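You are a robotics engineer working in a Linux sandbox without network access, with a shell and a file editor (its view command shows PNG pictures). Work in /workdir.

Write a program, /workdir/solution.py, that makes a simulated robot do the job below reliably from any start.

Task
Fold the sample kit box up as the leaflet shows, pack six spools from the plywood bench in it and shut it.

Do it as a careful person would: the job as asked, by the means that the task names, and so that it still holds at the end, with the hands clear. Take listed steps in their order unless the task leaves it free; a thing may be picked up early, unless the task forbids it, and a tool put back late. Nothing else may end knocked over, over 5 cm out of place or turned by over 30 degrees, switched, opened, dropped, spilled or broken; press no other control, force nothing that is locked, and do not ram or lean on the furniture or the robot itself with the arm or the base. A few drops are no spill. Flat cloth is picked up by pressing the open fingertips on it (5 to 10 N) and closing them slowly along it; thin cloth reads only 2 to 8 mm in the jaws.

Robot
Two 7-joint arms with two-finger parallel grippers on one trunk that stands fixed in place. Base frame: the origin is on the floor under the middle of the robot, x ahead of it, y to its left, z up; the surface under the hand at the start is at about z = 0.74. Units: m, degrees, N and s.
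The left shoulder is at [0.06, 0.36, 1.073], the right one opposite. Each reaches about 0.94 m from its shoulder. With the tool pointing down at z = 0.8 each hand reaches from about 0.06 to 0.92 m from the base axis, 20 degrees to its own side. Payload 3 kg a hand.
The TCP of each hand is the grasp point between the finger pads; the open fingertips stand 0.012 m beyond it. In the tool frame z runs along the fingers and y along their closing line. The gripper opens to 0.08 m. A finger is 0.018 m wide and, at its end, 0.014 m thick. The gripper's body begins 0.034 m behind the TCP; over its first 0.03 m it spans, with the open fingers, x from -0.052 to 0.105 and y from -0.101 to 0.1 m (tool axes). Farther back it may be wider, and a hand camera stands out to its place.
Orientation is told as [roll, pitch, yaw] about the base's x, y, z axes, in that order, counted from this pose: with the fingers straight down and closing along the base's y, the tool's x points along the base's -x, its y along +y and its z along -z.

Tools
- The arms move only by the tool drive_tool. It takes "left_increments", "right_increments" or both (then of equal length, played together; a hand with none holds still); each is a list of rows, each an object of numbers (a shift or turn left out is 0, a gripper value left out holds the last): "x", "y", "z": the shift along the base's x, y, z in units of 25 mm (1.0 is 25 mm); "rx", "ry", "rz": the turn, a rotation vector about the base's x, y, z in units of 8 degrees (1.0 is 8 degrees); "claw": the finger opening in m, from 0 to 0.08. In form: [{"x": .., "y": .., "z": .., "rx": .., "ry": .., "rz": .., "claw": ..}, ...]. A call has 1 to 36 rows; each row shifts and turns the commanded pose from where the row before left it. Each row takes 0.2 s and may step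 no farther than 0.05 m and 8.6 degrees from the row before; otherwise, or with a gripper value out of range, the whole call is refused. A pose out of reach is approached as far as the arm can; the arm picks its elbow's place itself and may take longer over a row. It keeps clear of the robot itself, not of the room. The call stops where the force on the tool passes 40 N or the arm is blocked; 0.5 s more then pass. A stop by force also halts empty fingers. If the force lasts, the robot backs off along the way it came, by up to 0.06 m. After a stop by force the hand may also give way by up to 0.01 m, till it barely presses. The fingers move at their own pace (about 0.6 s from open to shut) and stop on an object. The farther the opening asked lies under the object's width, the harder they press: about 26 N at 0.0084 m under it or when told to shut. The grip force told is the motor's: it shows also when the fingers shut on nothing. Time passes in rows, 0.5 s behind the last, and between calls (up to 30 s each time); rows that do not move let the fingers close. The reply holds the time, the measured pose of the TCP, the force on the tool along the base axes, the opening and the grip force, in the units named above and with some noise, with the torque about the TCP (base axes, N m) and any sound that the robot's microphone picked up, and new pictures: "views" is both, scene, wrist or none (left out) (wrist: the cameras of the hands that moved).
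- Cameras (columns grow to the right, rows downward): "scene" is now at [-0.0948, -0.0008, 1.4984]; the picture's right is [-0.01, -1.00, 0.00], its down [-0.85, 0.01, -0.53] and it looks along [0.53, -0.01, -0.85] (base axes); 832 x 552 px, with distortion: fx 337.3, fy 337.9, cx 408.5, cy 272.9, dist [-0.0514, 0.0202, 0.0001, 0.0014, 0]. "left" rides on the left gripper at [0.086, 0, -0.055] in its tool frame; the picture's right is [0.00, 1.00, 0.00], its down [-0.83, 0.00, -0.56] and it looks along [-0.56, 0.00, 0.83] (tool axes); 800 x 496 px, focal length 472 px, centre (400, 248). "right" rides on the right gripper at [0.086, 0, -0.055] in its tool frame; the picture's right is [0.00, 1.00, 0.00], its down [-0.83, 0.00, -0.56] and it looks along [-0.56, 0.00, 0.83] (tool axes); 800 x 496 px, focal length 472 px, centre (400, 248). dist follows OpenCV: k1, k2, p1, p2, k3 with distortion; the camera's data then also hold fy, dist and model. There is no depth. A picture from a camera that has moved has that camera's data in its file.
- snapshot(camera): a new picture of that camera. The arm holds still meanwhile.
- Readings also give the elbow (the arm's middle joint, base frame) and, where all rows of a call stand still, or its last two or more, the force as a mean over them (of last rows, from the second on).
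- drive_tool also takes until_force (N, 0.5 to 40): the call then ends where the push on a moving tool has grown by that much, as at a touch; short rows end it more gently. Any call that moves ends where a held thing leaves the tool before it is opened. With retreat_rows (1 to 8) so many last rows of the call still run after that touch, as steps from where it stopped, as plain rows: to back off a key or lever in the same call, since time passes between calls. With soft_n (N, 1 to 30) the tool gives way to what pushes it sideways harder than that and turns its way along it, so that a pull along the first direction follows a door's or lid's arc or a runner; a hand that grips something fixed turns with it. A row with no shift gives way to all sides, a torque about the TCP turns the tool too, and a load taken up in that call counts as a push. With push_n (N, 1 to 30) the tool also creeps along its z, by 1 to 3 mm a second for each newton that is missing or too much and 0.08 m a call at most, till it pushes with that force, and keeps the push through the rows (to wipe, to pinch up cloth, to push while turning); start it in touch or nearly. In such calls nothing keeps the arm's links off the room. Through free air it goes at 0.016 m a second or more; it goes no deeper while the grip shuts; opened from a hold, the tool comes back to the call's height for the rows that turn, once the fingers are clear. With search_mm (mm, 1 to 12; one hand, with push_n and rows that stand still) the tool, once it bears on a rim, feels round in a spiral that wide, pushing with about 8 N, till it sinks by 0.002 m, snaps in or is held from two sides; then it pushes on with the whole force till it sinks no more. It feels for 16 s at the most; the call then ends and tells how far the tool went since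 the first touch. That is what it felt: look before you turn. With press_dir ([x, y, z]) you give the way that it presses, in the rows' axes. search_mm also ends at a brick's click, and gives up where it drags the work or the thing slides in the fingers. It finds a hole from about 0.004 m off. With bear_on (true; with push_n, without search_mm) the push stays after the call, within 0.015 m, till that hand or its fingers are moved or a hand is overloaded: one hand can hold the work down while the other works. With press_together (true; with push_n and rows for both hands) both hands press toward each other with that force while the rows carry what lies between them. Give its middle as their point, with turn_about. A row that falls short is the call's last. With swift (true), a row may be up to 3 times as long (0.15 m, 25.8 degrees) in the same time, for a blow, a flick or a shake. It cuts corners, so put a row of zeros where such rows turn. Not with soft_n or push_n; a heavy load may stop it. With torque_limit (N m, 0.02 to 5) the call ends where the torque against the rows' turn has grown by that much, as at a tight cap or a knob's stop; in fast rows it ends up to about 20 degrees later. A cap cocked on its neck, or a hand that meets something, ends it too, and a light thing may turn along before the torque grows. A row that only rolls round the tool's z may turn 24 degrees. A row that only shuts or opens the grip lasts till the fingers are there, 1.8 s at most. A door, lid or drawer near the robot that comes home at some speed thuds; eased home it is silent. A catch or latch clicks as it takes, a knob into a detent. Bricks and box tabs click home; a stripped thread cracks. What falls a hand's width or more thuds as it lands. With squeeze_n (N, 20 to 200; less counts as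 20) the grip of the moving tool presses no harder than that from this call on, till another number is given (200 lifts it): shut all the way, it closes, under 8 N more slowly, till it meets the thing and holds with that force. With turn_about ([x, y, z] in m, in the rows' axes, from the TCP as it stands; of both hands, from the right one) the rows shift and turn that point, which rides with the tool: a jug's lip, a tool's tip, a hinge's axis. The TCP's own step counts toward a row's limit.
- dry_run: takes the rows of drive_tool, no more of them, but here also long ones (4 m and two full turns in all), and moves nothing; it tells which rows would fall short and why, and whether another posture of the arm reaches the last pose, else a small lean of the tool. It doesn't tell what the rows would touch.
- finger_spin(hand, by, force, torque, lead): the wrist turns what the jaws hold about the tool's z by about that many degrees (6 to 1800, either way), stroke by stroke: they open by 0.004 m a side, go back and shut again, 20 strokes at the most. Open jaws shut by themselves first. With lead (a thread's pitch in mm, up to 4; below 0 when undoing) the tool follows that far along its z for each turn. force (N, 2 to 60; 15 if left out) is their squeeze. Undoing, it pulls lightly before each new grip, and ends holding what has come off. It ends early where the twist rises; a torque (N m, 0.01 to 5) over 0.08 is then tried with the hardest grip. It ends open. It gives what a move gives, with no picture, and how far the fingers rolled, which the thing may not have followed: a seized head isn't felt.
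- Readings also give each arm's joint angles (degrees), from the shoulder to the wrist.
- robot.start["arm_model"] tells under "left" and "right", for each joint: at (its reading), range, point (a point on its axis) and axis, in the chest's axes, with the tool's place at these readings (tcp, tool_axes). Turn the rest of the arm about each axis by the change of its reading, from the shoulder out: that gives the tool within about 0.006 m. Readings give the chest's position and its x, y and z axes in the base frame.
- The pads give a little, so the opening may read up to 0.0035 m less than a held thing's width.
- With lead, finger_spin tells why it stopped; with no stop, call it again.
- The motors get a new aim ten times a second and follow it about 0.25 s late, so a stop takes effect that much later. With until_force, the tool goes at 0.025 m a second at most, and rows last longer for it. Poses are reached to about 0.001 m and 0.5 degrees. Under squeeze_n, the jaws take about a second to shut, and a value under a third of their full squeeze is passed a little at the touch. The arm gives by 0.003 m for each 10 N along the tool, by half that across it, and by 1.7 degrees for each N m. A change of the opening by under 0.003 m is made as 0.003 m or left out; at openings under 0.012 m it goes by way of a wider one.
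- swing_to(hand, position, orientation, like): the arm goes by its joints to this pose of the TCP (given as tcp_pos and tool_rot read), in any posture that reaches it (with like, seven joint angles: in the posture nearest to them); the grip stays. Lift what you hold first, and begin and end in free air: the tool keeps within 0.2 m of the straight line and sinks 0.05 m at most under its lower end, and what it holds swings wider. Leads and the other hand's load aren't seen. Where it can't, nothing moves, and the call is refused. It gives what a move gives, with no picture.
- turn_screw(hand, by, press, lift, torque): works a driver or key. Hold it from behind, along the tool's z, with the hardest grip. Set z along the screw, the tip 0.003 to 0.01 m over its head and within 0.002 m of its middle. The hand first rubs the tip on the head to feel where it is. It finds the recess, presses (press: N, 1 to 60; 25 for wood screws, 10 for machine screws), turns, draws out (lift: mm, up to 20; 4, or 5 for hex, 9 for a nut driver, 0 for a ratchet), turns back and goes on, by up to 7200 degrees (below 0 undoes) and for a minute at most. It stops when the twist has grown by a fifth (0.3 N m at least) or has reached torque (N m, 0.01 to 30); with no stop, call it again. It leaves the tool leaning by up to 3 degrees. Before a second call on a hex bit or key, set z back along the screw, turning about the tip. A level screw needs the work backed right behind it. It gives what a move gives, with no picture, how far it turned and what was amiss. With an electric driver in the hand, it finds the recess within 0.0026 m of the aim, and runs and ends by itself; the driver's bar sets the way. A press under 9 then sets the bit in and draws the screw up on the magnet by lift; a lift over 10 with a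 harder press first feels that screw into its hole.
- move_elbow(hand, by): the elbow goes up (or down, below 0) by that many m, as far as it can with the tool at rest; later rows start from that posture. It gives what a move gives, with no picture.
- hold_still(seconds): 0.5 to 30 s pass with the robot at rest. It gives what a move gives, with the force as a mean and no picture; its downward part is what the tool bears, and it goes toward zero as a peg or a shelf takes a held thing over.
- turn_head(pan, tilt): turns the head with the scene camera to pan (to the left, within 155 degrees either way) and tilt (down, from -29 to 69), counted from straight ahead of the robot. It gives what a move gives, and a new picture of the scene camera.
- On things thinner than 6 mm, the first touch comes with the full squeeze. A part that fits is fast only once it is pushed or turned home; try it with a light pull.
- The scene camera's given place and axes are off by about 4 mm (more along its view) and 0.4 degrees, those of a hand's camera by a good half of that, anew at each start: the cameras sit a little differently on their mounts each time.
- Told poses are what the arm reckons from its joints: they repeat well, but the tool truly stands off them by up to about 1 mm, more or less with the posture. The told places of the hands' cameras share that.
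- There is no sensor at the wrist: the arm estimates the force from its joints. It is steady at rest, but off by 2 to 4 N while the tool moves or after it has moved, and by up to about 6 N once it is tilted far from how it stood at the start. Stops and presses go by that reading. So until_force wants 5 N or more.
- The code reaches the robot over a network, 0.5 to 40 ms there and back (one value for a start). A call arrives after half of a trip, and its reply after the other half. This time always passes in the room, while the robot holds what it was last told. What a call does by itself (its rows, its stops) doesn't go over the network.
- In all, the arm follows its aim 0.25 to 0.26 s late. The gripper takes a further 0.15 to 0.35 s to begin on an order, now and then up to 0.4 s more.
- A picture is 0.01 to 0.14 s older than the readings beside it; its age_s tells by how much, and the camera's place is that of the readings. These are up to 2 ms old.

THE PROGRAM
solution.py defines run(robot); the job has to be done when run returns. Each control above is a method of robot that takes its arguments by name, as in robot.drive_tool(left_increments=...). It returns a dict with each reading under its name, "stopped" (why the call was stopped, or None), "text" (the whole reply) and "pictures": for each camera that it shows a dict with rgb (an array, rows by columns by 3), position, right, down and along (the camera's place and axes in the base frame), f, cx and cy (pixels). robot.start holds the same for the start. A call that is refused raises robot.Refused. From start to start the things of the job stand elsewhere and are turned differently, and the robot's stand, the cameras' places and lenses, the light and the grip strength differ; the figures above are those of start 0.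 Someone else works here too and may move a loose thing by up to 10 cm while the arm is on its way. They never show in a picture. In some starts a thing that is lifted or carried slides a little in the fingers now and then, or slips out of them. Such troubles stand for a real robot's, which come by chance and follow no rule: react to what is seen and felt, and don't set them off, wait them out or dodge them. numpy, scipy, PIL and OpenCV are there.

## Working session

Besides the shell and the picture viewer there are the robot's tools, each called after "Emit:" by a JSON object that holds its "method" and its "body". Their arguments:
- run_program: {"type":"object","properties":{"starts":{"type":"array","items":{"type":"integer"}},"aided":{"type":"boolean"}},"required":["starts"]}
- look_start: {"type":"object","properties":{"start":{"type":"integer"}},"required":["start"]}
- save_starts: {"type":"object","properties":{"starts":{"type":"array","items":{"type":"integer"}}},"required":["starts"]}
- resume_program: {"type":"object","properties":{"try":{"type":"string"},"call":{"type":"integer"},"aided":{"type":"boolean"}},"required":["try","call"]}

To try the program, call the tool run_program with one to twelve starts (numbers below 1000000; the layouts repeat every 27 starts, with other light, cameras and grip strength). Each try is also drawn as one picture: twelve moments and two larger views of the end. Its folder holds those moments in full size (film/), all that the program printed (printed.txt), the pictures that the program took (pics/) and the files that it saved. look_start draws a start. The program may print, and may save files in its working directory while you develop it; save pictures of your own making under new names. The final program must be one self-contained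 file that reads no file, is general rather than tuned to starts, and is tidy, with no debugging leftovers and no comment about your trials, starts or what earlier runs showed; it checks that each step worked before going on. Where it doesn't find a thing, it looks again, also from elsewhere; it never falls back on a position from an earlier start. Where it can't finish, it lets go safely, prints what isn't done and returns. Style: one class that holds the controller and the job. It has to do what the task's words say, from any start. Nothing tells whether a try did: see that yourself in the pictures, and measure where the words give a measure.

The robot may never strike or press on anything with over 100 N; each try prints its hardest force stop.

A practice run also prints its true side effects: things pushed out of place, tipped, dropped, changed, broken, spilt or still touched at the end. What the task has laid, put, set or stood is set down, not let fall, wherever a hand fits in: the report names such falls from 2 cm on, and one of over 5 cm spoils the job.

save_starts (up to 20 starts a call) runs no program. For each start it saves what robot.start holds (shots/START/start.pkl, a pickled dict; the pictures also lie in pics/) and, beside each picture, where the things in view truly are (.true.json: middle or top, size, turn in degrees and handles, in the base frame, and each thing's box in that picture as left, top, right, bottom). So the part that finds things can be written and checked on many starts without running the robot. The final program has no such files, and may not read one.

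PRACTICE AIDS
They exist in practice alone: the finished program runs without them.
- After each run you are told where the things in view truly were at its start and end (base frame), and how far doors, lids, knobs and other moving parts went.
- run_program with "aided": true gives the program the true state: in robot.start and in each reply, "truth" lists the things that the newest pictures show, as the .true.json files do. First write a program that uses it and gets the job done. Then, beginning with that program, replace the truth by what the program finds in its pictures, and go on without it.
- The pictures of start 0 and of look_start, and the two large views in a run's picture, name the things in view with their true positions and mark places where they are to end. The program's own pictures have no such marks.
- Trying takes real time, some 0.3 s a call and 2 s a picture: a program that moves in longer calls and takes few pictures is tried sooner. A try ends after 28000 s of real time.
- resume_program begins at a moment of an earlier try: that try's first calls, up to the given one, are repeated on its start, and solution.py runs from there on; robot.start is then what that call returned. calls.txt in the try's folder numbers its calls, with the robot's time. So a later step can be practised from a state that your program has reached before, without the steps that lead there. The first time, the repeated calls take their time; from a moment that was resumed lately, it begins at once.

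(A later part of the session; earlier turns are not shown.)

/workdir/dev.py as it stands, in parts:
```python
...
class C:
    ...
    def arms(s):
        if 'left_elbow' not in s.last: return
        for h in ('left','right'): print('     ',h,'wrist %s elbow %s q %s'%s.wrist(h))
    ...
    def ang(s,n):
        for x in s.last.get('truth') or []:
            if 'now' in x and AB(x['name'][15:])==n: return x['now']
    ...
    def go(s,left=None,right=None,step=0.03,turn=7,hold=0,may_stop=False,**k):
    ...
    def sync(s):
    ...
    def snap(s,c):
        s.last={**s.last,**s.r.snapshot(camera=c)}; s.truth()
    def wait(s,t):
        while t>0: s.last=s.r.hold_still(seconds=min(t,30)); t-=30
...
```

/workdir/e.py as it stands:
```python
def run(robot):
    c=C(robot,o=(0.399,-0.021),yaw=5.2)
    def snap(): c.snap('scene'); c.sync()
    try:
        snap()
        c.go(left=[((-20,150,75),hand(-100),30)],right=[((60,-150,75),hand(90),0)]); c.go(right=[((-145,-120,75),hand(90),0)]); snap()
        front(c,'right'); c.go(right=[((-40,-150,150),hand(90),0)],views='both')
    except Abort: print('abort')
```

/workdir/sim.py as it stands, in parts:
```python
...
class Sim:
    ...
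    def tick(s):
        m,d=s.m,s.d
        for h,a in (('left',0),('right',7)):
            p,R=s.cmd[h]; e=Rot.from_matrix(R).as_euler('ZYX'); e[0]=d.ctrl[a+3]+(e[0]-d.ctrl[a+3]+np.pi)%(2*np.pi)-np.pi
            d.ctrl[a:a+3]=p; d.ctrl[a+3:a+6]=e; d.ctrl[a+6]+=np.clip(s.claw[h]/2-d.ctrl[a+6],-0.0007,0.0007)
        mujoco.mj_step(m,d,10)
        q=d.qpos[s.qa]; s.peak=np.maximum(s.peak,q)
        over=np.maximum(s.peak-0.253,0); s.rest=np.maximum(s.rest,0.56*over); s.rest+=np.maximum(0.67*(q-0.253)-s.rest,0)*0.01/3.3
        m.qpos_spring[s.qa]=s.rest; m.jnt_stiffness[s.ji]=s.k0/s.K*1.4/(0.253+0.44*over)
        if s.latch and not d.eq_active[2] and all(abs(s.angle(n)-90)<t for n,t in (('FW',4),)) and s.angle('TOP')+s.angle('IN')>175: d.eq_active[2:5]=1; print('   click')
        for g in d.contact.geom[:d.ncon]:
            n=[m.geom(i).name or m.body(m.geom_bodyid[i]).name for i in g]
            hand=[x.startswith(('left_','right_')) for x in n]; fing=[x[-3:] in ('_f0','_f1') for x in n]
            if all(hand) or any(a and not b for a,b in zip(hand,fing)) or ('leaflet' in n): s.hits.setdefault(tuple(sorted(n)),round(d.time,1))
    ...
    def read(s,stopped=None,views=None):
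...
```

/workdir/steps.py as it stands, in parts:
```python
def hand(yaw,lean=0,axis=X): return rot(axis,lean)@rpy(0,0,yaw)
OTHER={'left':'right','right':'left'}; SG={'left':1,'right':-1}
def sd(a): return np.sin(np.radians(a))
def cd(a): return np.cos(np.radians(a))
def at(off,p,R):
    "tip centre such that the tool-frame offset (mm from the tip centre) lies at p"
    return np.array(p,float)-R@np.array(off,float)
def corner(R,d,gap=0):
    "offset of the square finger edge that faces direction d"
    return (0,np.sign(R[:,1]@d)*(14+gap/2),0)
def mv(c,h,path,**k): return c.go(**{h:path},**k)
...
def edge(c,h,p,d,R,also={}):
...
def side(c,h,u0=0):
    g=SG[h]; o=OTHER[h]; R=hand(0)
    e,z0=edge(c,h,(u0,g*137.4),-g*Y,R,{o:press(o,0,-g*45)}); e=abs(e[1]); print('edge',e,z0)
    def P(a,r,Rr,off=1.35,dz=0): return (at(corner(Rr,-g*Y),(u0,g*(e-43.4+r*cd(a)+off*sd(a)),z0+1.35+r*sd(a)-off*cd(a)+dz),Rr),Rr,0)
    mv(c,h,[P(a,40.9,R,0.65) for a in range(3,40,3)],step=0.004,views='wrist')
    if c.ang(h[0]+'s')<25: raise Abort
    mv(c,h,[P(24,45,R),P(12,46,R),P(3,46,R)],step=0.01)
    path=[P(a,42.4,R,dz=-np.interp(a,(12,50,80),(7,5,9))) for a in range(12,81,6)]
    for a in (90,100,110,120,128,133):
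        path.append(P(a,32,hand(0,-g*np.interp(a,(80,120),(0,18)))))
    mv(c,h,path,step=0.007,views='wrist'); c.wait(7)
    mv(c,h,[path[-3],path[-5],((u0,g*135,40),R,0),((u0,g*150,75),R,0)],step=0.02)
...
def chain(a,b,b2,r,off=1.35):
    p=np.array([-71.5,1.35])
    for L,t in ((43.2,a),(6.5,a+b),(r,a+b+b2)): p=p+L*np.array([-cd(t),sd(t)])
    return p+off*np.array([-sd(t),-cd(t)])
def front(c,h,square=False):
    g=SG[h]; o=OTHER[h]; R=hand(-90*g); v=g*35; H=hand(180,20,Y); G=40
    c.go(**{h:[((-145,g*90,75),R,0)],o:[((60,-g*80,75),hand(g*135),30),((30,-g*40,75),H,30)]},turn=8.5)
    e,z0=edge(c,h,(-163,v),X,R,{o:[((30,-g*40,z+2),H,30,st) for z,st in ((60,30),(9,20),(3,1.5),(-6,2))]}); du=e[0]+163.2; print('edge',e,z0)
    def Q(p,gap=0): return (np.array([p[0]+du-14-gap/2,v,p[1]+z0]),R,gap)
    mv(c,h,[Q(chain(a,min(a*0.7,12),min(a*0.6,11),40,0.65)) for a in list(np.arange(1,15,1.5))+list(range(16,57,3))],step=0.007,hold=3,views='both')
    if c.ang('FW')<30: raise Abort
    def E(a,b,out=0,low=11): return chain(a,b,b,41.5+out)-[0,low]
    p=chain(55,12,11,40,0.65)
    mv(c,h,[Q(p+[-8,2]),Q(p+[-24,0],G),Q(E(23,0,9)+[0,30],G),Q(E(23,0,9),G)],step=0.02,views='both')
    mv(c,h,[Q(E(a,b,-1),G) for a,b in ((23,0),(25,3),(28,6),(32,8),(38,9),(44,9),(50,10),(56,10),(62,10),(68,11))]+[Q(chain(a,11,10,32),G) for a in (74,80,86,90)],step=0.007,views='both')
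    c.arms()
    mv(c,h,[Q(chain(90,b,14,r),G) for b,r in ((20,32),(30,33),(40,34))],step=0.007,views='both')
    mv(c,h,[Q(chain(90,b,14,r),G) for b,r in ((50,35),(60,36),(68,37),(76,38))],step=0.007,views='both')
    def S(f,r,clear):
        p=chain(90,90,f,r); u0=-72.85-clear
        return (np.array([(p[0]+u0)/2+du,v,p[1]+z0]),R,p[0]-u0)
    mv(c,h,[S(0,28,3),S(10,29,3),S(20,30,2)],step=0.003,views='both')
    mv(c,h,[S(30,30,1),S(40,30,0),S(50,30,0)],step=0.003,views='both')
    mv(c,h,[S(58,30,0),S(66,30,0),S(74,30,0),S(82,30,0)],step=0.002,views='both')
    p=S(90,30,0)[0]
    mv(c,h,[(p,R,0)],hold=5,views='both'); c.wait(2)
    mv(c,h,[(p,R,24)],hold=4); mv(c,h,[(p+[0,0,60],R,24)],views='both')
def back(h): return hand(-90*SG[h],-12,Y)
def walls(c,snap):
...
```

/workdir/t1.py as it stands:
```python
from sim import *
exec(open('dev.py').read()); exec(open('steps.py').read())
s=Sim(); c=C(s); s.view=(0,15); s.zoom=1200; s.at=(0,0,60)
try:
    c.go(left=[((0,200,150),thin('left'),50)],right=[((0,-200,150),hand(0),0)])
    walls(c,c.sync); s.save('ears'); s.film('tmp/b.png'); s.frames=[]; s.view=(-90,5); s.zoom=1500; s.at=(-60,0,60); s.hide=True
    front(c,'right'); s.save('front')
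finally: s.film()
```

Emit:
{"method": "resume_program", "body": {"try": "013_start0", "call": 48, "aided": true}}

```text
start 0: the program ran to its end; ended at 172 s after 16 calls; force stops 1, the hardest at 44 N; side effects: kit box is still touched; kit box inner is still touched; picture: runs/017_start0/film.png
truly, at the start (base frame, m): sample kit box middle [0.395, -0.022, 0.741], turned -84.0 degrees; spool middle [0.489, 0.175, 0.752], turned -54.0 degrees; sample kit box inside top [0.397, -0.022, 0.743], turned -84.0 degrees; spool middle [0.514, -0.206, 0.752], turned 40.0 degrees; spool middle [0.347, -0.218, 0.752], turned -11.0 degrees; spool middle [0.319, 0.225, 0.752], turned -96.0 degrees; spool middle [0.241, 0.185, 0.752], turned -72.0 degrees; spool middle [0.353, -0.297, 0.752], turned 38.0 degrees; sample kit box left lid wing middle [0.568, 0.102, 0.741], turned to 0.0 degrees (shut 90.0, open 0.0); sample kit box left back ear middle [0.476, 0.102, 0.741], turned to 0.0 degrees (shut 90.0, open 0.0); sample kit box right lid wing middle [0.589, -0.109, 0.741], turned to 0.0 degrees (shut 90.0, open 0.0); sample kit box right back ear middle [0.499, -0.128, 0.741], turned to 0.0 degrees (shut 90.0, open 0.0); sample kit box left side middle [0.383, 0.093, 0.741], turned to 0.0 degrees (shut 90.0, open 0.0); sample kit box lid middle [0.576, -0.004, 0.741], turned to 0.0 degrees (shut 90.0, open 0.0); sample kit box back wall middle [0.488, -0.013, 0.741], turned to -0.0 degrees (shut 90.0, open 0.0); sample kit box right side middle [0.407, -0.137, 0.741], turned to 0.0 degrees (shut 90.0, open 0.0)
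truly, at the end (base frame, m): sample kit box middle [0.405, -0.022, 0.741], turned -84.0 degrees; spool middle [0.489, 0.175, 0.752], turned -54.0 degrees; sample kit box inside top [0.406, -0.021, 0.743], turned -84.0 degrees; spool middle [0.347, -0.218, 0.752], turned -11.0 degrees; spool middle [0.319, 0.225, 0.752], turned -96.0 degrees; spool middle [0.241, 0.185, 0.752], turned -72.0 degrees; spool middle [0.353, -0.297, 0.752], turned 38.0 degrees; sample kit box wall top middle [0.34, -0.028, 0.786], turned to 50.5 degrees (shut 90.0, open 0.0); sample kit box inner wall middle [0.363, -0.026, 0.792], turned to 24.1 degrees (shut 90.0, open 0.0); sample kit box left back ear middle [0.467, 0.06, 0.768], turned to 87.1 degrees (shut 90.0, open 0.0); sample kit box front wall middle [0.335, -0.028, 0.763], turned to 94.6 degrees (shut 90.0, open 0.0); sample kit box right front ear middle [0.357, -0.102, 0.768], turned to 117.9 degrees (shut 90.0, open 0.0); sample kit box left side middle [0.395, 0.077, 0.763], turned to 77.4 degrees (shut 90.0, open 0.0); sample kit box back wall middle [0.498, -0.013, 0.741], turned to 0.1 degrees (shut 90.0, open 0.0); sample kit box left front ear middle [0.342, 0.048, 0.768], turned to 117.7 degrees (shut 90.0, open 0.0); sample kit box right side middle [0.414, -0.12, 0.763], turned to 77.3 degrees (shut 90.0, open 0.0)
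truly, parts that move: sample kit box left lid wing turns from 90 (shut) to 0 (open) degrees: 0 at the start, 0 to 0.4 on the way, 0.3 at the end; sample kit box left back ear turns from 90 (shut) to 0 (open) degrees: 0 at the start, 0 to 87.1 on the way, 87.1 at the end; sample kit box right lid wing turns from 90 (shut) to 0 (open) degrees: 0 at the start, 0 to 0.4 on the way, 0.4 at the end; sample kit box right back ear turns from 90 (shut) to 0 (open) degrees: 0 at the start, 0 to 87.2 on the way, 87.2 at the end; sample kit box left side turns from 90 (shut) to 0 (open) degrees: 0 at the start, 0 to 77.4 on the way, 77.4 at the end; sample kit box lid turns from 90 (shut) to 0 (open) degrees: 0 at the start, 0 to 0.1 on the way, 0 at the end; sample kit box back wall turns from 90 (shut) to 0 (open) degrees: -0 at the start, -0.1 to 0.2 on the way, 0.1 at the end; sample kit box right side turns from 90 (shut) to 0 (open) degrees: 0 at the start, 0 to 77.3 on the way, 77.3 at the end
1
t139.6 l tip[-19.4 150.1  75.3] F[0.1 0.4 0.7] o30.4 r tip[  59.9 -149.7   74.9] F[-0.1  0.  -0.8] o0.0
t142.6 r tip[-144.1 -120.9   74.8] F[-0.  -0.1 -0.4] o0.0
    BOX [0.399, -0.021, 0.742] -85.0 t0, lbe=87.1, lfe=87.7, ls=76.8, rbe=87.2, rfe=87.1, rs=77.1
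t145.4 l tip[30.3 40.  75.4] F[0.  2.5 1.3] o30.4 r tip[-144.2  -90.1   75.4] F[-1.1  0.4 -1.9] o0.0
t149.0 l tip[30.4 40.1  5.9] F[-4.8  7.9 28.2] o30.1 r tip[-144.4  -35.     3.2] F[-0.1 -0.8  9.8] o0.0
t150.9 r tip[-180.4  -35.     1.7] F[0.5 0.5 0.6] o0.0
t152.0 r tip[-177.5  -35.3    1.2] F[-4.2 -0.5  1. ] o0.0
t152.7 r tip[-177.2  -35.5    1.1] F[-5.9 -0.4  4.6] o0.0
edge [-162.78965899  -35.            0.        ] 0.0
t158.6 r tip[-122.2  -35.5   81.9] F[-5.1 -1.3  1.9] o0.0
    BOX [0.401, -0.022, 0.741] -85.0 t0, FW=45.8, IN=14.0, TOP=20.1, lbe=87.1, lfe=87.7, ls=76.8, rbe=87.2, rfe=87.0, rs=77.1
t160.8 r tip[-196.8  -35.4   28.5] F[-1.   0.2 -1.1] o40.0
    BOX [0.401, -0.022, 0.741] -85.0 t0, FW=17.7, IN=-0.8, TOP=4.5, lbe=87.1, lfe=87.7, ls=76.8, rbe=87.2, rs=77.1
t166.7 r tip[-93.5 -35.5  81.3] F[-2.9 -0.5 -1. ] o39.7
    BOX [0.402, -0.022, 0.741] -84.0 t0, FW=87.9, IN=5.9, TOP=14.9, lbe=87.1, lfe=89.0, ls=76.8, rbe=87.2, rfe=89.0, rs=77.0
      left wrist [ 58. 111. 229.] elbow [-48. 345. 526.] q [  -2.   42.   38.  124.  -20.   40. -125.]
      right wrist [-135. -113.  300.] elbow [-256. -272.  638.] q [-14.   9.  59. 158. -24.  20. -29.]
t168.3 r tip[-73.1 -35.4  72.4] F[-2.9  0.5  4.4] o39.7
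    BOX [0.402, -0.022, 0.741] -84.0 t0, FW=95.2, IN=12.4, TOP=28.0, lbe=87.1, lfe=115.3, ls=76.1, rfe=116.4, rs=76.4
t170.0 r tip[-60.9 -35.3  53.8] F[-10.6  -3.4  17.9] o38.4
    BOX [0.402, -0.022, 0.741] -84.0 t0, FW=96.2, IN=25.4, TOP=47.2, lbe=87.1, lfe=119.0, ls=76.7, rfe=123.3, rs=75.8
STOP stopped in row 5 (right hand): the force on the tool passed its limit at 44 N (the readings are from after the stop); the commanded pose is now the measured one
t171.5 l tip[34.8 39.   6.3] F[1.9 2.8 4.2] o30.4 r tip[-57.1 -35.4  54.7] F[ 0.7 -1.1  5.7] o36.2
    BOX [0.405, -0.022, 0.741] -84.0 t0, FW=94.6, IN=24.1, TOP=50.5, lbe=87.1, lfe=117.6, ls=77.3, rfe=117.8, rs=77.3
      left wrist [ 58. 111. 229.] elbow [-49. 345. 527.] q [  -2.   42.   38.  123.  -20.   40. -125.]
      right wrist [ -90. -119.  272.] elbow [-206. -273.  615.] q [ -2.  18.  40. 151. -42.  18. -17.]
    BOX [0.405, -0.022, 0.741] -84.0 t0, FW=94.6, IN=24.1, TOP=50.5, lbe=87.1, lfe=117.7, ls=77.4, rfe=117.9, rs=77.3
abort
```

```bash
cd /workdir
python3 - <<'E'
s=open('steps.py').read()
a=s.index('def front('); b=s.index('def back(')
new='''def front1(c,h):
    g=SG[h]; o=OTHER[h]; R=hand(-90*g); v=g*35; H=hand(180,10,Y); G=60
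    c.go(**{h:[((-145,g*90,75),R,0)],o:[((60,-g*80,75),hand(g*135),80),((28,-g*10,75),H,80)]},turn=8.5)
    e,z0=edge(c,h,(-163,v),X,R,{o:[((28,-g*10,z+1),H,80,st) for z,st in ((60,30),(9,20),(3,1.5),(-6,2))]}); du=e[0]+163.2; print('edge',e,z0)
    def Q(p,gap=0): return (np.array([p[0]+du-14-gap/2,v,p[1]+z0]),R,gap)
    mv(c,h,[Q(chain(a,min(a*0.7,12),min(a*0.6,11),40,0.65)) for a in list(np.arange(1,15,1.5))+list(range(16,57,3))],step=0.007,hold=3,views='both')
    if c.ang('FW')<30: raise Abort
    p=chain(55,12,11,40,0.65)
    mv(c,h,[Q(p+[-8,2]),Q(p+[-24,0]),Q(E(19,0,9)+[0,30]),Q(E(19,0,9))],step=0.02,views='both')
    mv(c,h,[Q(E(a,b,-1),min(G,max(0,2*(a-40)))) for a,b in ((19,2),(22,4),(26,7),(32,9),(38,10),(44,10),(50,10),(56,10),(62,10),(68,11))]+[Q(chain(a,b,10,32),G) for a,b in ((74,12),(80,13),(86,14),(92,17))],step=0.007,views='both')
    c.wait(4)
    mv(c,h,[Q(chain(a,b,b2,32),G) for a,b,b2 in ((85,10,6),(70,8,3),(55,6,0))]+[Q(E(42,0),G)],step=0.015,views='both')
def E(a,b,out=0,low=11): return chain(a,b,b,41.5+out)-[0,low]
def front2(c,h,z0=0,du=0):
    g=SG[h]; o=OTHER[h]; R=hand(-90*g); v=g*55; H=hand(180,20,Y); G=40
    def Q(p,gap=0): return (np.array([p[0]+du-14-gap/2,v,p[1]+z0]),R,gap)
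    def T(th,u,press=0):
        half=94+31.2*cd(th)-50*sd(th)
        return ((u,1,z0+1.35+31.2*sd(th)+50*cd(th)-press),H,min(80,2*(half-12.5)))
    c.go(**{o:[((28,-g*10,56),hand(180,10,Y),80),((70,1,56),H,80),((70,1,46),H,80,5)],h:[Q(E(42,0),G)]},views='both')
    mv(c,o,[T(th,u,p) for th,u,p in ((77,70,0),(80,69,1),(83,68,1),(86,66,1))],step=0.001,views='both')
    mv(c,o,[T(th,u,p) for th,u,p in ((89,64,1),(92,62,1),(93,60,3),(93,60,8))],step=0.001,views='both')
    if min(c.ang('ls'),c.ang('rs'))<86: raise Abort
    mv(c,h,[Q(E(a,b),G) for a,b in ((52,0),(60,1),(67,3),(74,5))]+[Q(chain(a,b,b2,32),G) for a,b,b2 in ((80,10,5),(86,14,6),(90,18,10))],step=0.007,views='both')
    mv(c,h,[Q(chain(90,b,14,r),G) for b,r in ((24,32),(32,33),(40,34),(50,35),(60,36),(68,37),(76,38))],step=0.007,views='both')
    c.arms()
    def S(f,r,clear):
        p=chain(90,90,f,r); u0=-72.85-clear
        return (np.array([(p[0]+u0)/2+du,v,p[1]+z0]),R,p[0]-u0)
    mv(c,h,[S(0,27,3),S(10,28,3),S(20,29,2)],step=0.003,views='both')
    mv(c,h,[S(30,30,1),S(40,30,0),S(50,30,0)],step=0.003,views='both')
    mv(c,h,[S(58,30,0),S(66,30,0),S(74,30,0),S(82,30,0)],step=0.002,views='both')
    p=S(90,30,0)[0]
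    mv(c,h,[(p,R,0)],hold=5,views='both'); c.wait(2)
    mv(c,h,[(p,R,24)],hold=4); mv(c,h,[(p+[0,0,60],R,24)],views='both')
    mv(c,o,[T(92,62,1),((62,1,45),H),((64,0,75),H,80)],step=0.005,views='both')
def front(c,h):
    front1(c,h); c.sync(); front2(c,h)
'''
open('steps.py','w').write(s[:a]+new+s[b:])
s=open('sim.py').read()
s=s.replace("0.67*(q-0.253)","0.69*(q-0.253)")
open('sim.py','w').write(s)
s=open('steps.py').read()
s=s.replace("c.wait(7)","c.wait(12)").replace("(90,100,110,120,128,133)","(90,100,110,120,128,133,137)")
open('steps.py','w').write(s)
E
cat dev.py steps.py e.py > solution.py; python3 t1.py | tail -32 | cut -c1-150
```

```text
t120.9 r tip[ 36.  -70.6  26.2] F[ 0.4 -0.4  0.6] o2.5 
    BOX [0.3946, -0.0218, 0.7414] -84.12 t0.1, lbe=85.7, lfe=85.2, ls=80.4, rbe=143.9, rs=89.9
t128.1 r tip[ 61.4 -54.6  66. ] F[-0.  0.  0.] o16.0 
    BOX [0.3947, -0.0218, 0.7415] -84.12 t0.1, lbe=85.7, lfe=85.2, ls=80.5, rbe=85.5, rs=80.4
t131.8 r tip[-113.2  -94.    26. ] F[ 0.6 -0.1  0. ] o2.4 
t135.9 r tip[-32.1 -67.6  26. ] F[-0.8 -0.2  0.1] o2.4 
    BOX [0.3947, -0.0218, 0.7415] -84.12 t0.1, lbe=85.7, lfe=85.3, ls=80.4, rbe=85.5, rfe=143.9, rs=89.8
t143.1 r tip[-60.5 -49.7  66. ] F[0. 0. 0.] o16.0 
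    BOX [0.3947, -0.0218, 0.7415] -84.12 t0.1, lbe=85.6, lfe=85.3, ls=80.5, rbe=85.5, rfe=85.4, rs=80.3
t144.8 l tip[170.  80.  70.] F[-0. -0.  0.] o50.0 r tip[-100. -100.   75.] F[0. 0. 0.] o0.0 
hits {('left_body', 'right_conn'): 94.6}
t147.7 l tip[28. 10. 75.] F[-0.  -0.1  0. ] o80.0 r tip[-145.  -90.   75.] F[-0.  0.  0.] o0.0 
t151.2 l tip[28.  10.   3.5] F[-0.1  0.  23.8] o80.0 r tip[-145.   -35.     2.6] F[-0.2 -0.   5.8] o-0.0 
t153.1 r tip[-181.   -35.     0.6] F[-0. -0. -0.] o0.0 
t154.2 r tip[-176.6  -35.     0.6] F[-2.8 -0.1  0. ] o-0.2 
t154.9 r tip[-176.   -35.1    0.7] F[-8.5 -0.5  0.3] o-0.5 
edge [-162.83655468  -35.            0.        ] -0.1000000000000002
t160.8 r tip[-122.4  -35.1   83. ] F[-5.  -0.5  3.9] o-0.3 
    BOX [0.3951, -0.0218, 0.7412] -84.07 t0.0, FW=56.2, IN=9.1, TOP=10.2, lbe=85.6, lfe=85.4, ls=80.4, rbe=85.4, rfe=85.5, rs=80.5
t162.7 r tip[-180.3  -35.    21.6] F[-0. -0. -0.] o0.0 
    BOX [0.3948, -0.0218, 0.7413] -84.09 t0.0, FW=24.4, lbe=85.6, lfe=85.4, ls=80.4, rbe=85.4, rfe=85.6, rs=80.5
t167.8 r tip[-98.6 -35.4  78.6] F[-6.7 -2.1 -1.7] o58.9 
    BOX [0.395, -0.0219, 0.7413] -84.05 t0.1, FW=93.3, IN=9.8, TOP=12.0, lbe=85.5, lfe=106.0, ls=80.6, rbe=85.3, rfe=106.5, rs=80.8
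t174.4 r tip[-183.8  -35.    50.3] F[-0. -0. -0.] o60.0 
    BOX [0.3949, -0.0218, 0.7413] -84.1 t0.0, FW=52.3, lbe=85.5, lfe=86.5, ls=80.9, rbe=85.3, rfe=86.6, rs=81.0
t176.3 l tip[70.  1. 46.] F[ 0. -0. -0.] o80.0 r tip[-174.2  -55.    50.4] F[ 0. -0. -0.] o40.0 
    BOX [0.3949, -0.0218, 0.7413] -84.1 t0.0, FW=51.6, lbe=85.5, lfe=86.5, ls=80.9, rbe=85.2, rfe=86.7, rs=80.9
t179.8 l tip[66.1  1.  36.8] F[ 0.5 -0.2  5. ] o66.5 
    BOX [0.3941, -0.0207, 0.7413] -83.93 t0.0, FW=51.2, lbe=88.2, lfe=86.5, ls=86.8, rbe=88.1, rfe=86.7, rs=83.6
t183.7 l tip[60.   1.  21.9] F[ 0. -0. -0.] o59.9 
    BOX [0.3941, -0.0207, 0.7414] -83.93 t0.0, FW=51.2, lbe=86.2, lfe=86.5, ls=82.3, rbe=86.3, rfe=86.7, rs=82.6
hits {('left_body', 'right_conn'): 94.6}Traceback (most recent call last):
  File "/workdir/t1.py", line 7, in <module>
    front(c,'right'); s.save('front')
    ~~~~~^^^^^^^^^^^
  File "<string>", line 93, in front
  File "<string>", line 78, in front2
Abort
```

Emit:
{"method": "resume_program", "body": {"try": "013_start0", "call": 48, "aided": true}}

```text
start 0: the program ran to its end; ended at 182 s after 17 calls; force stops 0; side effects: none; picture: runs/018_start0/film.png
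truly, at the start (base frame, m): sample kit box middle [0.395, -0.022, 0.741], turned -84.0 degrees; spool middle [0.489, 0.175, 0.752], turned -54.0 degrees; sample kit box inside top [0.397, -0.022, 0.743], turned -84.0 degrees; spool middle [0.514, -0.206, 0.752], turned 40.0 degrees; spool middle [0.347, -0.218, 0.752], turned -11.0 degrees; spool middle [0.319, 0.225, 0.752], turned -96.0 degrees; spool middle [0.241, 0.185, 0.752], turned -72.0 degrees; spool middle [0.353, -0.297, 0.752], turned 38.0 degrees; sample kit box left lid wing middle [0.568, 0.102, 0.741], turned to 0.0 degrees (shut 90.0, open 0.0); sample kit box left back ear middle [0.476, 0.102, 0.741], turned to 0.0 degrees (shut 90.0, open 0.0); sample kit box right lid wing middle [0.589, -0.109, 0.741], turned to 0.0 degrees (shut 90.0, open 0.0); sample kit box right back ear middle [0.499, -0.128, 0.741], turned to 0.0 degrees (shut 90.0, open 0.0); sample kit box left side middle [0.383, 0.093, 0.741], turned to 0.0 degrees (shut 90.0, open 0.0); sample kit box lid middle [0.576, -0.004, 0.741], turned to 0.0 degrees (shut 90.0, open 0.0); sample kit box back wall middle [0.488, -0.013, 0.741], turned to -0.0 degrees (shut 90.0, open 0.0); sample kit box right side middle [0.407, -0.137, 0.741], turned to 0.0 degrees (shut 90.0, open 0.0)
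truly, at the end (base frame, m): sample kit box middle [0.401, -0.021, 0.742], turned -85.0 degrees; spool middle [0.489, 0.175, 0.752], turned -54.0 degrees; sample kit box inside top [0.402, -0.021, 0.743], turned -85.0 degrees; spool middle [0.319, 0.225, 0.752], turned -96.0 degrees; spool middle [0.241, 0.185, 0.752], turned -72.0 degrees; sample kit box back wall middle [0.494, -0.012, 0.742], turned to 0.0 degrees (shut 90.0, open 0.0); sample kit box left back ear middle [0.463, 0.06, 0.767], turned to 87.2 degrees (shut 90.0, open 0.0); sample kit box right back ear middle [0.477, -0.089, 0.768], turned to 87.2 degrees (shut 90.0, open 0.0); sample kit box inner wall middle [0.288, -0.031, 0.799], turned to 1.4 degrees (shut 90.0, open 0.0); sample kit box wall top middle [0.301, -0.03, 0.778], turned to 6.6 degrees (shut 90.0, open 0.0); sample kit box right front ear middle [0.338, -0.099, 0.768], turned to 87.1 degrees (shut 90.0, open 0.0); sample kit box front wall middle [0.316, -0.029, 0.758], turned to 51.0 degrees (shut 90.0, open 0.0); sample kit box left side middle [0.392, 0.077, 0.763], turned to 78.4 degrees (shut 90.0, open 0.0); sample kit box right side middle [0.41, -0.119, 0.763], turned to 77.4 degrees (shut 90.0, open 0.0); sample kit box lid middle [0.581, -0.004, 0.742], turned to -0.0 degrees (shut 90.0, open 0.0); sample kit box left front ear middle [0.325, 0.044, 0.768], turned to 87.7 degrees (shut 90.0, open 0.0)
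truly, parts that move: sample kit box left lid wing turns from 90 (shut) to 0 (open) degrees: 0 at the start, 0 to 0.4 on the way, 0.3 at the end; sample kit box left back ear turns from 90 (shut) to 0 (open) degrees: 0 at the start, 0 to 87.2 on the way, 87.2 at the end; sample kit box right lid wing turns from 90 (shut) to 0 (open) degrees: 0 at the start, 0 to 0.4 on the way, 0.4 at the end; sample kit box right back ear turns from 90 (shut) to 0 (open) degrees: 0 at the start, 0 to 87.2 on the way, 87.2 at the end; sample kit box left side turns from 90 (shut) to 0 (open) degrees: 0 at the start, 0 to 78.4 on the way, 78.4 at the end; sample kit box lid turns from 90 (shut) to 0 (open) degrees: 0 at the start, -0.1 to 0.1 on the way, -0 at the end; sample kit box back wall turns from 90 (shut) to 0 (open) degrees: -0 at the start, -0.1 to 0.2 on the way, 0 at the end; sample kit box right side turns from 90 (shut) to 0 (open) degrees: 0 at the start, 0 to 77.4 on the way, 77.4 at the end
    BOX [0.399, -0.021, 0.742] -85.0 t0, lfe=87.7, ls=76.8, rbe=87.2, rfe=87.1
t139.6 l tip[-19.4 150.1  75.3] F[0.1 0.4 0.7] o30.4 r tip[  59.9 -149.7   74.9] F[-0.1  0.  -0.8] o0.0
t142.6 r tip[-144.1 -120.9   74.8] F[-0.  -0.1 -0.4] o0.0
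    BOX [0.399, -0.021, 0.742] -85.0 t0, lbe=87.1, lfe=87.7, ls=76.8, rbe=87.2, rfe=87.1, rs=77.1
t145.3 l tip[28.   9.8 75.3] F[0.2 2.4 0.9] o80.0 r tip[-144.2  -90.    75.4] F[-1.   0.5 -2.4] o0.0
t148.9 l tip[28.7  9.4  4.4] F[-3.8  8.3 25.4] o80.0 r tip[-143.9  -34.8    3.2] F[-1.2 -1.1  9.7] o0.0
t150.8 r tip[-180.3  -34.9    1.1] F[-0.2  0.5 -0.1] o0.0
t151.9 r tip[-177.4  -35.4    1.4] F[-4.6 -0.2  1.3] o0.0
t152.6 r tip[-177.   -35.7    1.4] F[-7.2 -1.2  1.6] o0.0
edge [-162.92656536  -35.            0.        ] 0.5999999999999999
t158.5 r tip[-121.7  -35.4   82.6] F[-4.9  0.6  2.4] o0.0
    BOX [0.401, -0.021, 0.741] -85.0 t0, FW=47.4, IN=13.1, TOP=19.4, lbe=87.1, lfe=87.7, ls=76.8, rbe=87.2, rfe=87.0, rs=77.1
t160.5 r tip[-179.9  -34.8   21.8] F[-1.4  1.1 -0.5] o0.0
    BOX [0.401, -0.021, 0.741] -85.0 t0, FW=18.6, IN=-0.7, TOP=4.1, lbe=87.1, lfe=87.7, ls=76.8, rbe=87.2, rs=77.1
t165.6 r tip[-96.8 -35.4  80. ] F[-2.3  1.1  3.1] o59.2
    BOX [0.401, -0.021, 0.741] -85.0 t0, FW=92.8, IN=7.3, TOP=14.6, lbe=87.1, lfe=101.4, ls=76.7, rbe=87.2, rfe=101.6, rs=76.9
t172.5 r tip[-182.9  -35.6   51.4] F[-1.1  0.9  1.1] o59.5
    BOX [0.401, -0.022, 0.741] -85.0 t0, FW=51.2, IN=1.4, TOP=6.6, lbe=87.1, lfe=87.7, ls=76.7, rbe=87.2, rs=76.8
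t174.4 l tip[70.9  0.5 46. ] F[0.8 1.9 2.1] o80.0 r tip[-173.1  -55.7   50.2] F[ 0.4 -0.2 -0.2] o39.4
    BOX [0.401, -0.021, 0.741] -85.0 t0, FW=51.1, IN=1.4, TOP=6.6, lbe=87.1, ls=76.7, rbe=87.2, rfe=87.1, rs=76.8
t178.2 l tip[67.1  1.4 35.3] F[1.3 1.3 2.4] o67.8
    BOX [0.401, -0.021, 0.742] -85.0 t0, FW=51.0, IN=1.4, TOP=6.6, lbe=87.2, ls=78.4, rbe=87.2, rfe=87.1, rs=77.4
t182.2 l tip[60.9  1.9 22.2] F[1.1 1.2 1.6] o61.1
    BOX [0.401, -0.021, 0.742] -85.0 t0, FW=51.0, IN=1.4, TOP=6.6, lbe=87.2, lfe=87.7, ls=78.4, rbe=87.2, rfe=87.1, rs=77.4
abort
```

```bash
cd /workdir && head -24 runs/013_start0/calls.txt | cut -c1-150; head -16 runs/012_start0/printed.txt | cut -c1-150; sed -n '/^def side/,/^def ear/p' runs/012_start0/solution.py | head -20; tail -15 runs/012_start0/solution.py
```

```text
1 3.1 s drive_tool
2 6.8 s drive_tool
3 8.7 s drive_tool
4 9.8 s drive_tool
5 10.5 s drive_tool
6 11.2 s drive_tool
7 14.2 s drive_tool
8 15.5 s drive_tool
9 19.8 s drive_tool
10 27.3 s hold_still
11 29.2 s drive_tool
12 33.0 s drive_tool
13 36.1 s drive_tool
14 36.1 s snapshot
15 39.8 s drive_tool
16 41.7 s drive_tool
17 42.8 s drive_tool
18 43.5 s drive_tool
19 46.5 s drive_tool
20 47.8 s drive_tool
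21 52.1 s drive_tool
22 59.6 s hold_still
23 61.6 s drive_tool
24 63.0 s drive_tool
t3.1 l tip[  0.3 159.9 120.1] F[1.1 2.4 1.2] o0.0 r tip[   0.3 -120.1  120.7] F[-1.2 -0.1 -0.1] o49.9
t6.8 l tip[  0.5 119.9   3.1] F[-0.6  1.2 10.8] o0.0 r tip[  0.5 -44.8   4.4] F[-6.6 -1.2 23. ] o49.9
t8.7 l tip[  0.2 155.7   2. ] F[1.1 0.7 0.6] o0.0
t9.8 l tip[  0.5 150.6   1. ] F[ 1.9  2.  -0.4] o0.0
t10.5 l tip[  0.4 150.2   1.1] F[4.  6.1 0. ] o0.0
t11.2 l tip[  0.5 149.8   1.1] F[4.3 7.4 0.2] o0.0
edge 135.50297246846338 -0.10000000000000009
t14.2 l tip[  0.4 142.4  24.5] F[ 1.7  9.5 -0.5] o0.0
    BOX [0.395, -0.022, 0.741] -84.0 t0, ls=33.0
t15.5 l tip[  0.2 151.9   2.8] F[ 0.5 -0.2  1.4] o0.0
t19.8 l tip[ 0.6 85.1 22.5] F[3.9 3.8 4.7] o0.0
    BOX [0.396, -0.022, 0.741] -84.0 t0, ls=132.8
t29.2 l tip[ -0.4 150.3  75.1] F[ 1.2 -0.8  0.7] o0.0
t33.0 l tip[  0.6 150.5  75. ] F[1.6 0.4 0.3] o49.9 r tip[  1.3 -44.8  70.7] F[-1.2 -0.7 -0.5] o49.9
t36.1 r tip[   0.4 -159.6   75.6] F[ 0.5  0.8 -1. ] o0.0
    BOX [0.396, -0.022, 0.741] -84.0 t0, ls=78.0
def side(c,h,u0=0):
    g=SG[h]; o=OTHER[h]; R=hand(0)
    e,z0=edge(c,h,(u0,g*137.4),-g*Y,R,{o:press(o,0,-g*45)}); e=abs(e[1]); print('edge',e,z0)
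    def P(a,r,Rr,off=1.35,dz=0): return (at(corner(Rr,-g*Y),(u0,g*(e-43.4+r*cd(a)+off*sd(a)),z0+1.35+r*sd(a)-off*cd(a)+dz),Rr),Rr,0)
    mv(c,h,[P(a,40.9,R,0.65) for a in range(3,37,3)],step=0.004,views='wrist')
    if c.ang(h[0]+'s')<25: raise Abort
    mv(c,h,[P(24,45,R),P(12,46,R),P(3,46,R)],step=0.01)
    path=[P(a,42.4,R,dz=-np.interp(a,(12,50,80),(7,5,9))) for a in range(12,81,6)]
    for a in (90,100,110,120,128,133):
        path.append(P(a,32,hand(0,-g*np.interp(a,(80,120),(0,18)))))
    mv(c,h,path,step=0.007,views='wrist'); c.wait(7)
    mv(c,h,[path[-3],path[-5],((u0,g*135,40),R,0),((u0,g*150,75),R,0)],step=0.02)
def ear(c,h,d,end=152):
    mv(c,h,[(p,R,30)],hold=4); mv(c,h,[(p+[0,0,60],R,30)],views='wrist')
def walls(c,snap):
    side(c,'left')
    c.go(left=[((0,150,75),thin('left'),50)],right=rise(c,'right')); c.go(right=[((0,-160,75),hand(0),0)]); snap()
    side(c,'right'); c.go(left=rise(c,'left')); snap(); c.go(left=press('left',170,80,7))
    ear(c,'right',1); ear(c,'right',-1)
    c.go(left=rise(c,'left')+[((120,160,70),thin('left'),30),((100,160,70),hand(0),30)],right=[((0,-90,70),thin('right'),50)]); snap(); c.go(right=press('right',170,-80,7))
    ear(c,'left',1); ear(c,'left',-1); c.go(right=rise(c,'right')); snap()
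def run(robot):
    c=C(robot)
    def snap(): c.snap('scene'); c.sync()
    try:
        c.go(left=[((0,160,120),hand(0),0)],right=[((0,-120,120),thin('right'),50)],turn=8.5)
        walls(c,snap); front(c,'left'); c.go(left=[((-40,150,150),hand(-90),0)],views='both')
    except Abort: print('abort')
```

```bash
cd /workdir && cat > e.py <<'E'
def run(robot):
    c=C(robot); h='left'; g=1; e=135.5; z0=-0.1; u0=0
    def P(a,r,Rr,off=1.35,dz=0): return (at(corner(Rr,-g*Y),(u0,g*(e-43.4+r*cd(a)+off*sd(a)),z0+1.35+r*sd(a)-off*cd(a)+dz),Rr),Rr,0)
    try:
        for a,l in ((137,16),(141,14),(145,12),(149,10),(153,8),(157,6),(161,5),(165,5)):
            mv(c,h,[P(a,33,hand(0,-l))],step=0.002,views='wrist')
        c.wait(10); c.snap('scene')
        mv(c,h,[P(a,33,hand(0,-5)) for a in (150,135,120,100)]+[((0,135,40),hand(0),0),((0,150,75),hand(0),0)],step=0.01,views='both')
    except Abort: print('abort')
E
cat dev.py steps.py e.py > solution.py
```

```text
(no output)
```

Emit:
{"method": "resume_program", "body": {"try": "013_start0", "call": 9, "aided": true}}

```text
start 0: the program ran to its end; ended at 41 s after 11 calls; force stops 0; side effects: kit box is still touched; picture: runs/019_start0/film.png
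truly, at the start (base frame, m): sample kit box middle [0.395, -0.022, 0.741], turned -84.0 degrees; spool middle [0.489, 0.175, 0.752], turned -54.0 degrees; sample kit box inside top [0.397, -0.022, 0.743], turned -84.0 degrees; spool middle [0.514, -0.206, 0.752], turned 40.0 degrees; spool middle [0.347, -0.218, 0.752], turned -11.0 degrees; spool middle [0.319, 0.225, 0.752], turned -96.0 degrees; spool middle [0.241, 0.185, 0.752], turned -72.0 degrees; spool middle [0.353, -0.297, 0.752], turned 38.0 degrees; sample kit box left lid wing middle [0.568, 0.102, 0.741], turned to 0.0 degrees (shut 90.0, open 0.0); sample kit box left back ear middle [0.476, 0.102, 0.741], turned to 0.0 degrees (shut 90.0, open 0.0); sample kit box right lid wing middle [0.589, -0.109, 0.741], turned to 0.0 degrees (shut 90.0, open 0.0); sample kit box right back ear middle [0.499, -0.128, 0.741], turned to 0.0 degrees (shut 90.0, open 0.0); sample kit box left side middle [0.383, 0.093, 0.741], turned to 0.0 degrees (shut 90.0, open 0.0); sample kit box lid middle [0.576, -0.004, 0.741], turned to 0.0 degrees (shut 90.0, open 0.0); sample kit box back wall middle [0.488, -0.013, 0.741], turned to -0.0 degrees (shut 90.0, open 0.0); sample kit box right side middle [0.407, -0.137, 0.741], turned to 0.0 degrees (shut 90.0, open 0.0)
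truly, at the end (base frame, m): sample kit box middle [0.397, -0.024, 0.741], turned -85.0 degrees; spool middle [0.489, 0.175, 0.752], turned -54.0 degrees; sample kit box inside top [0.399, -0.024, 0.743], turned -85.0 degrees; spool middle [0.347, -0.218, 0.752], turned -11.0 degrees; spool middle [0.319, 0.225, 0.752], turned -96.0 degrees; spool middle [0.241, 0.185, 0.752], turned -72.0 degrees; spool middle [0.353, -0.297, 0.752], turned 38.0 degrees; sample kit box right side middle [0.408, -0.139, 0.742], turned to 0.1 degrees (shut 90.0, open 0.0); sample kit box left side middle [0.388, 0.07, 0.763], turned to 87.4 degrees (shut 90.0, open 0.0); sample kit box back wall middle [0.49, -0.016, 0.741], turned to 0.1 degrees (shut 90.0, open 0.0); sample kit box front wall middle [0.304, -0.033, 0.742], turned to 0.0 degrees (shut 90.0, open 0.0); sample kit box right front ear middle [0.313, -0.148, 0.742], turned to 0.0 degrees (shut 90.0, open 0.0); sample kit box left front ear middle [0.294, 0.068, 0.763], turned to -13.3 degrees (shut 90.0, open 0.0); sample kit box left back ear middle [0.479, 0.084, 0.763], turned to -13.3 degrees (shut 90.0, open 0.0); sample kit box wall top middle [0.28, -0.035, 0.742], turned to -0.0 degrees (shut 90.0, open 0.0); sample kit box inner wall middle [0.255, -0.038, 0.742], turned to -0.0 degrees (shut 90.0, open 0.0)
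truly, parts that move: sample kit box left lid wing turns from 90 (shut) to 0 (open) degrees: 0 at the start, 0 to 0 on the way, 0 at the end; sample kit box left back ear turns from 90 (shut) to 0 (open) degrees: 0 at the start, -27.9 to 0.1 on the way, -13.3 at the end; sample kit box right lid wing turns from 90 (shut) to 0 (open) degrees: 0 at the start, 0 to 0 on the way, 0 at the end; sample kit box right back ear turns from 90 (shut) to 0 (open) degrees: 0 at the start, 0 to 0.1 on the way, 0.1 at the end; sample kit box left side turns from 90 (shut) to 0 (open) degrees: 0 at the start, 0 to 146.5 on the way, 87.4 at the end; sample kit box lid turns from 90 (shut) to 0 (open) degrees: 0 at the start, -0.1 to 0 on the way, -0.1 at the end; sample kit box back wall turns from 90 (shut) to 0 (open) degrees: -0 at the start, -0 to 0.1 on the way, 0.1 at the end; sample kit box right side turns from 90 (shut) to 0 (open) degrees: 0 at the start, 0 to 0.1 on the way, 0.1 at the end
t20.7 l tip[ 0.7 83.8 21.2] F[-0.1  6.5  6.5] o0.0
    BOX [0.396, -0.022, 0.741] -84.0 t0, lbe=-3.1, lfe=-3.1, ls=136.3
t21.7 l tip[ 0.7 82.6 20. ] F[2.1 9.2 6.7] o0.0
    BOX [0.396, -0.022, 0.741] -84.0 t0, lbe=-9.0, lfe=-9.0, ls=139.1
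t22.6 l tip[ 0.9 81.3 19.3] F[ 1.9 10.4  8.1] o0.0
    BOX [0.396, -0.022, 0.741] -84.0 t0, lbe=-15.4, lfe=-15.4, ls=142.1
t23.5 l tip[ 0.8 80.6 18.8] F[ 1.1 12.1  9.3] o0.0
    BOX [0.396, -0.022, 0.741] -84.0 t0, lbe=-20.6, lfe=-20.6, ls=144.0
t24.5 l tip[ 1.  80.2 18.8] F[ 0.6 17.4 13.4] o0.0
    BOX [0.396, -0.023, 0.741] -84.0 t0, lbe=-23.8, lfe=-23.9, ls=144.8
t25.4 l tip[ 1.7 79.7 18.8] F[-1.3 23.1 18.4] o0.0
    BOX [0.396, -0.023, 0.741] -84.0 t0, lbe=-24.4, lfe=-24.4, ls=144.8
t26.3 l tip[ 2.  79.2 18.7] F[-2.1 24.7 22.1] o0.0
    BOX [0.397, -0.023, 0.741] -84.0 t0, lbe=-24.8, lfe=-24.8, ls=145.0
t27.3 l tip[ 2.3 78.5 17.7] F[-2.6 26.2 25.4] o0.0
    BOX [0.397, -0.024, 0.741] -85.0 t0, lbe=-27.3, lfe=-27.4, ls=146.1
    BOX [0.397, -0.024, 0.741] -85.0 t0, lfe=-27.9, ls=146.5
t40.9 l tip[ -0.5 149.6  73.1] F[ 1.2 -0.5  0.2] o0.0
    BOX [0.397, -0.024, 0.741] -85.0 t0, lbe=-13.3, lfe=-13.3, ls=87.4
```

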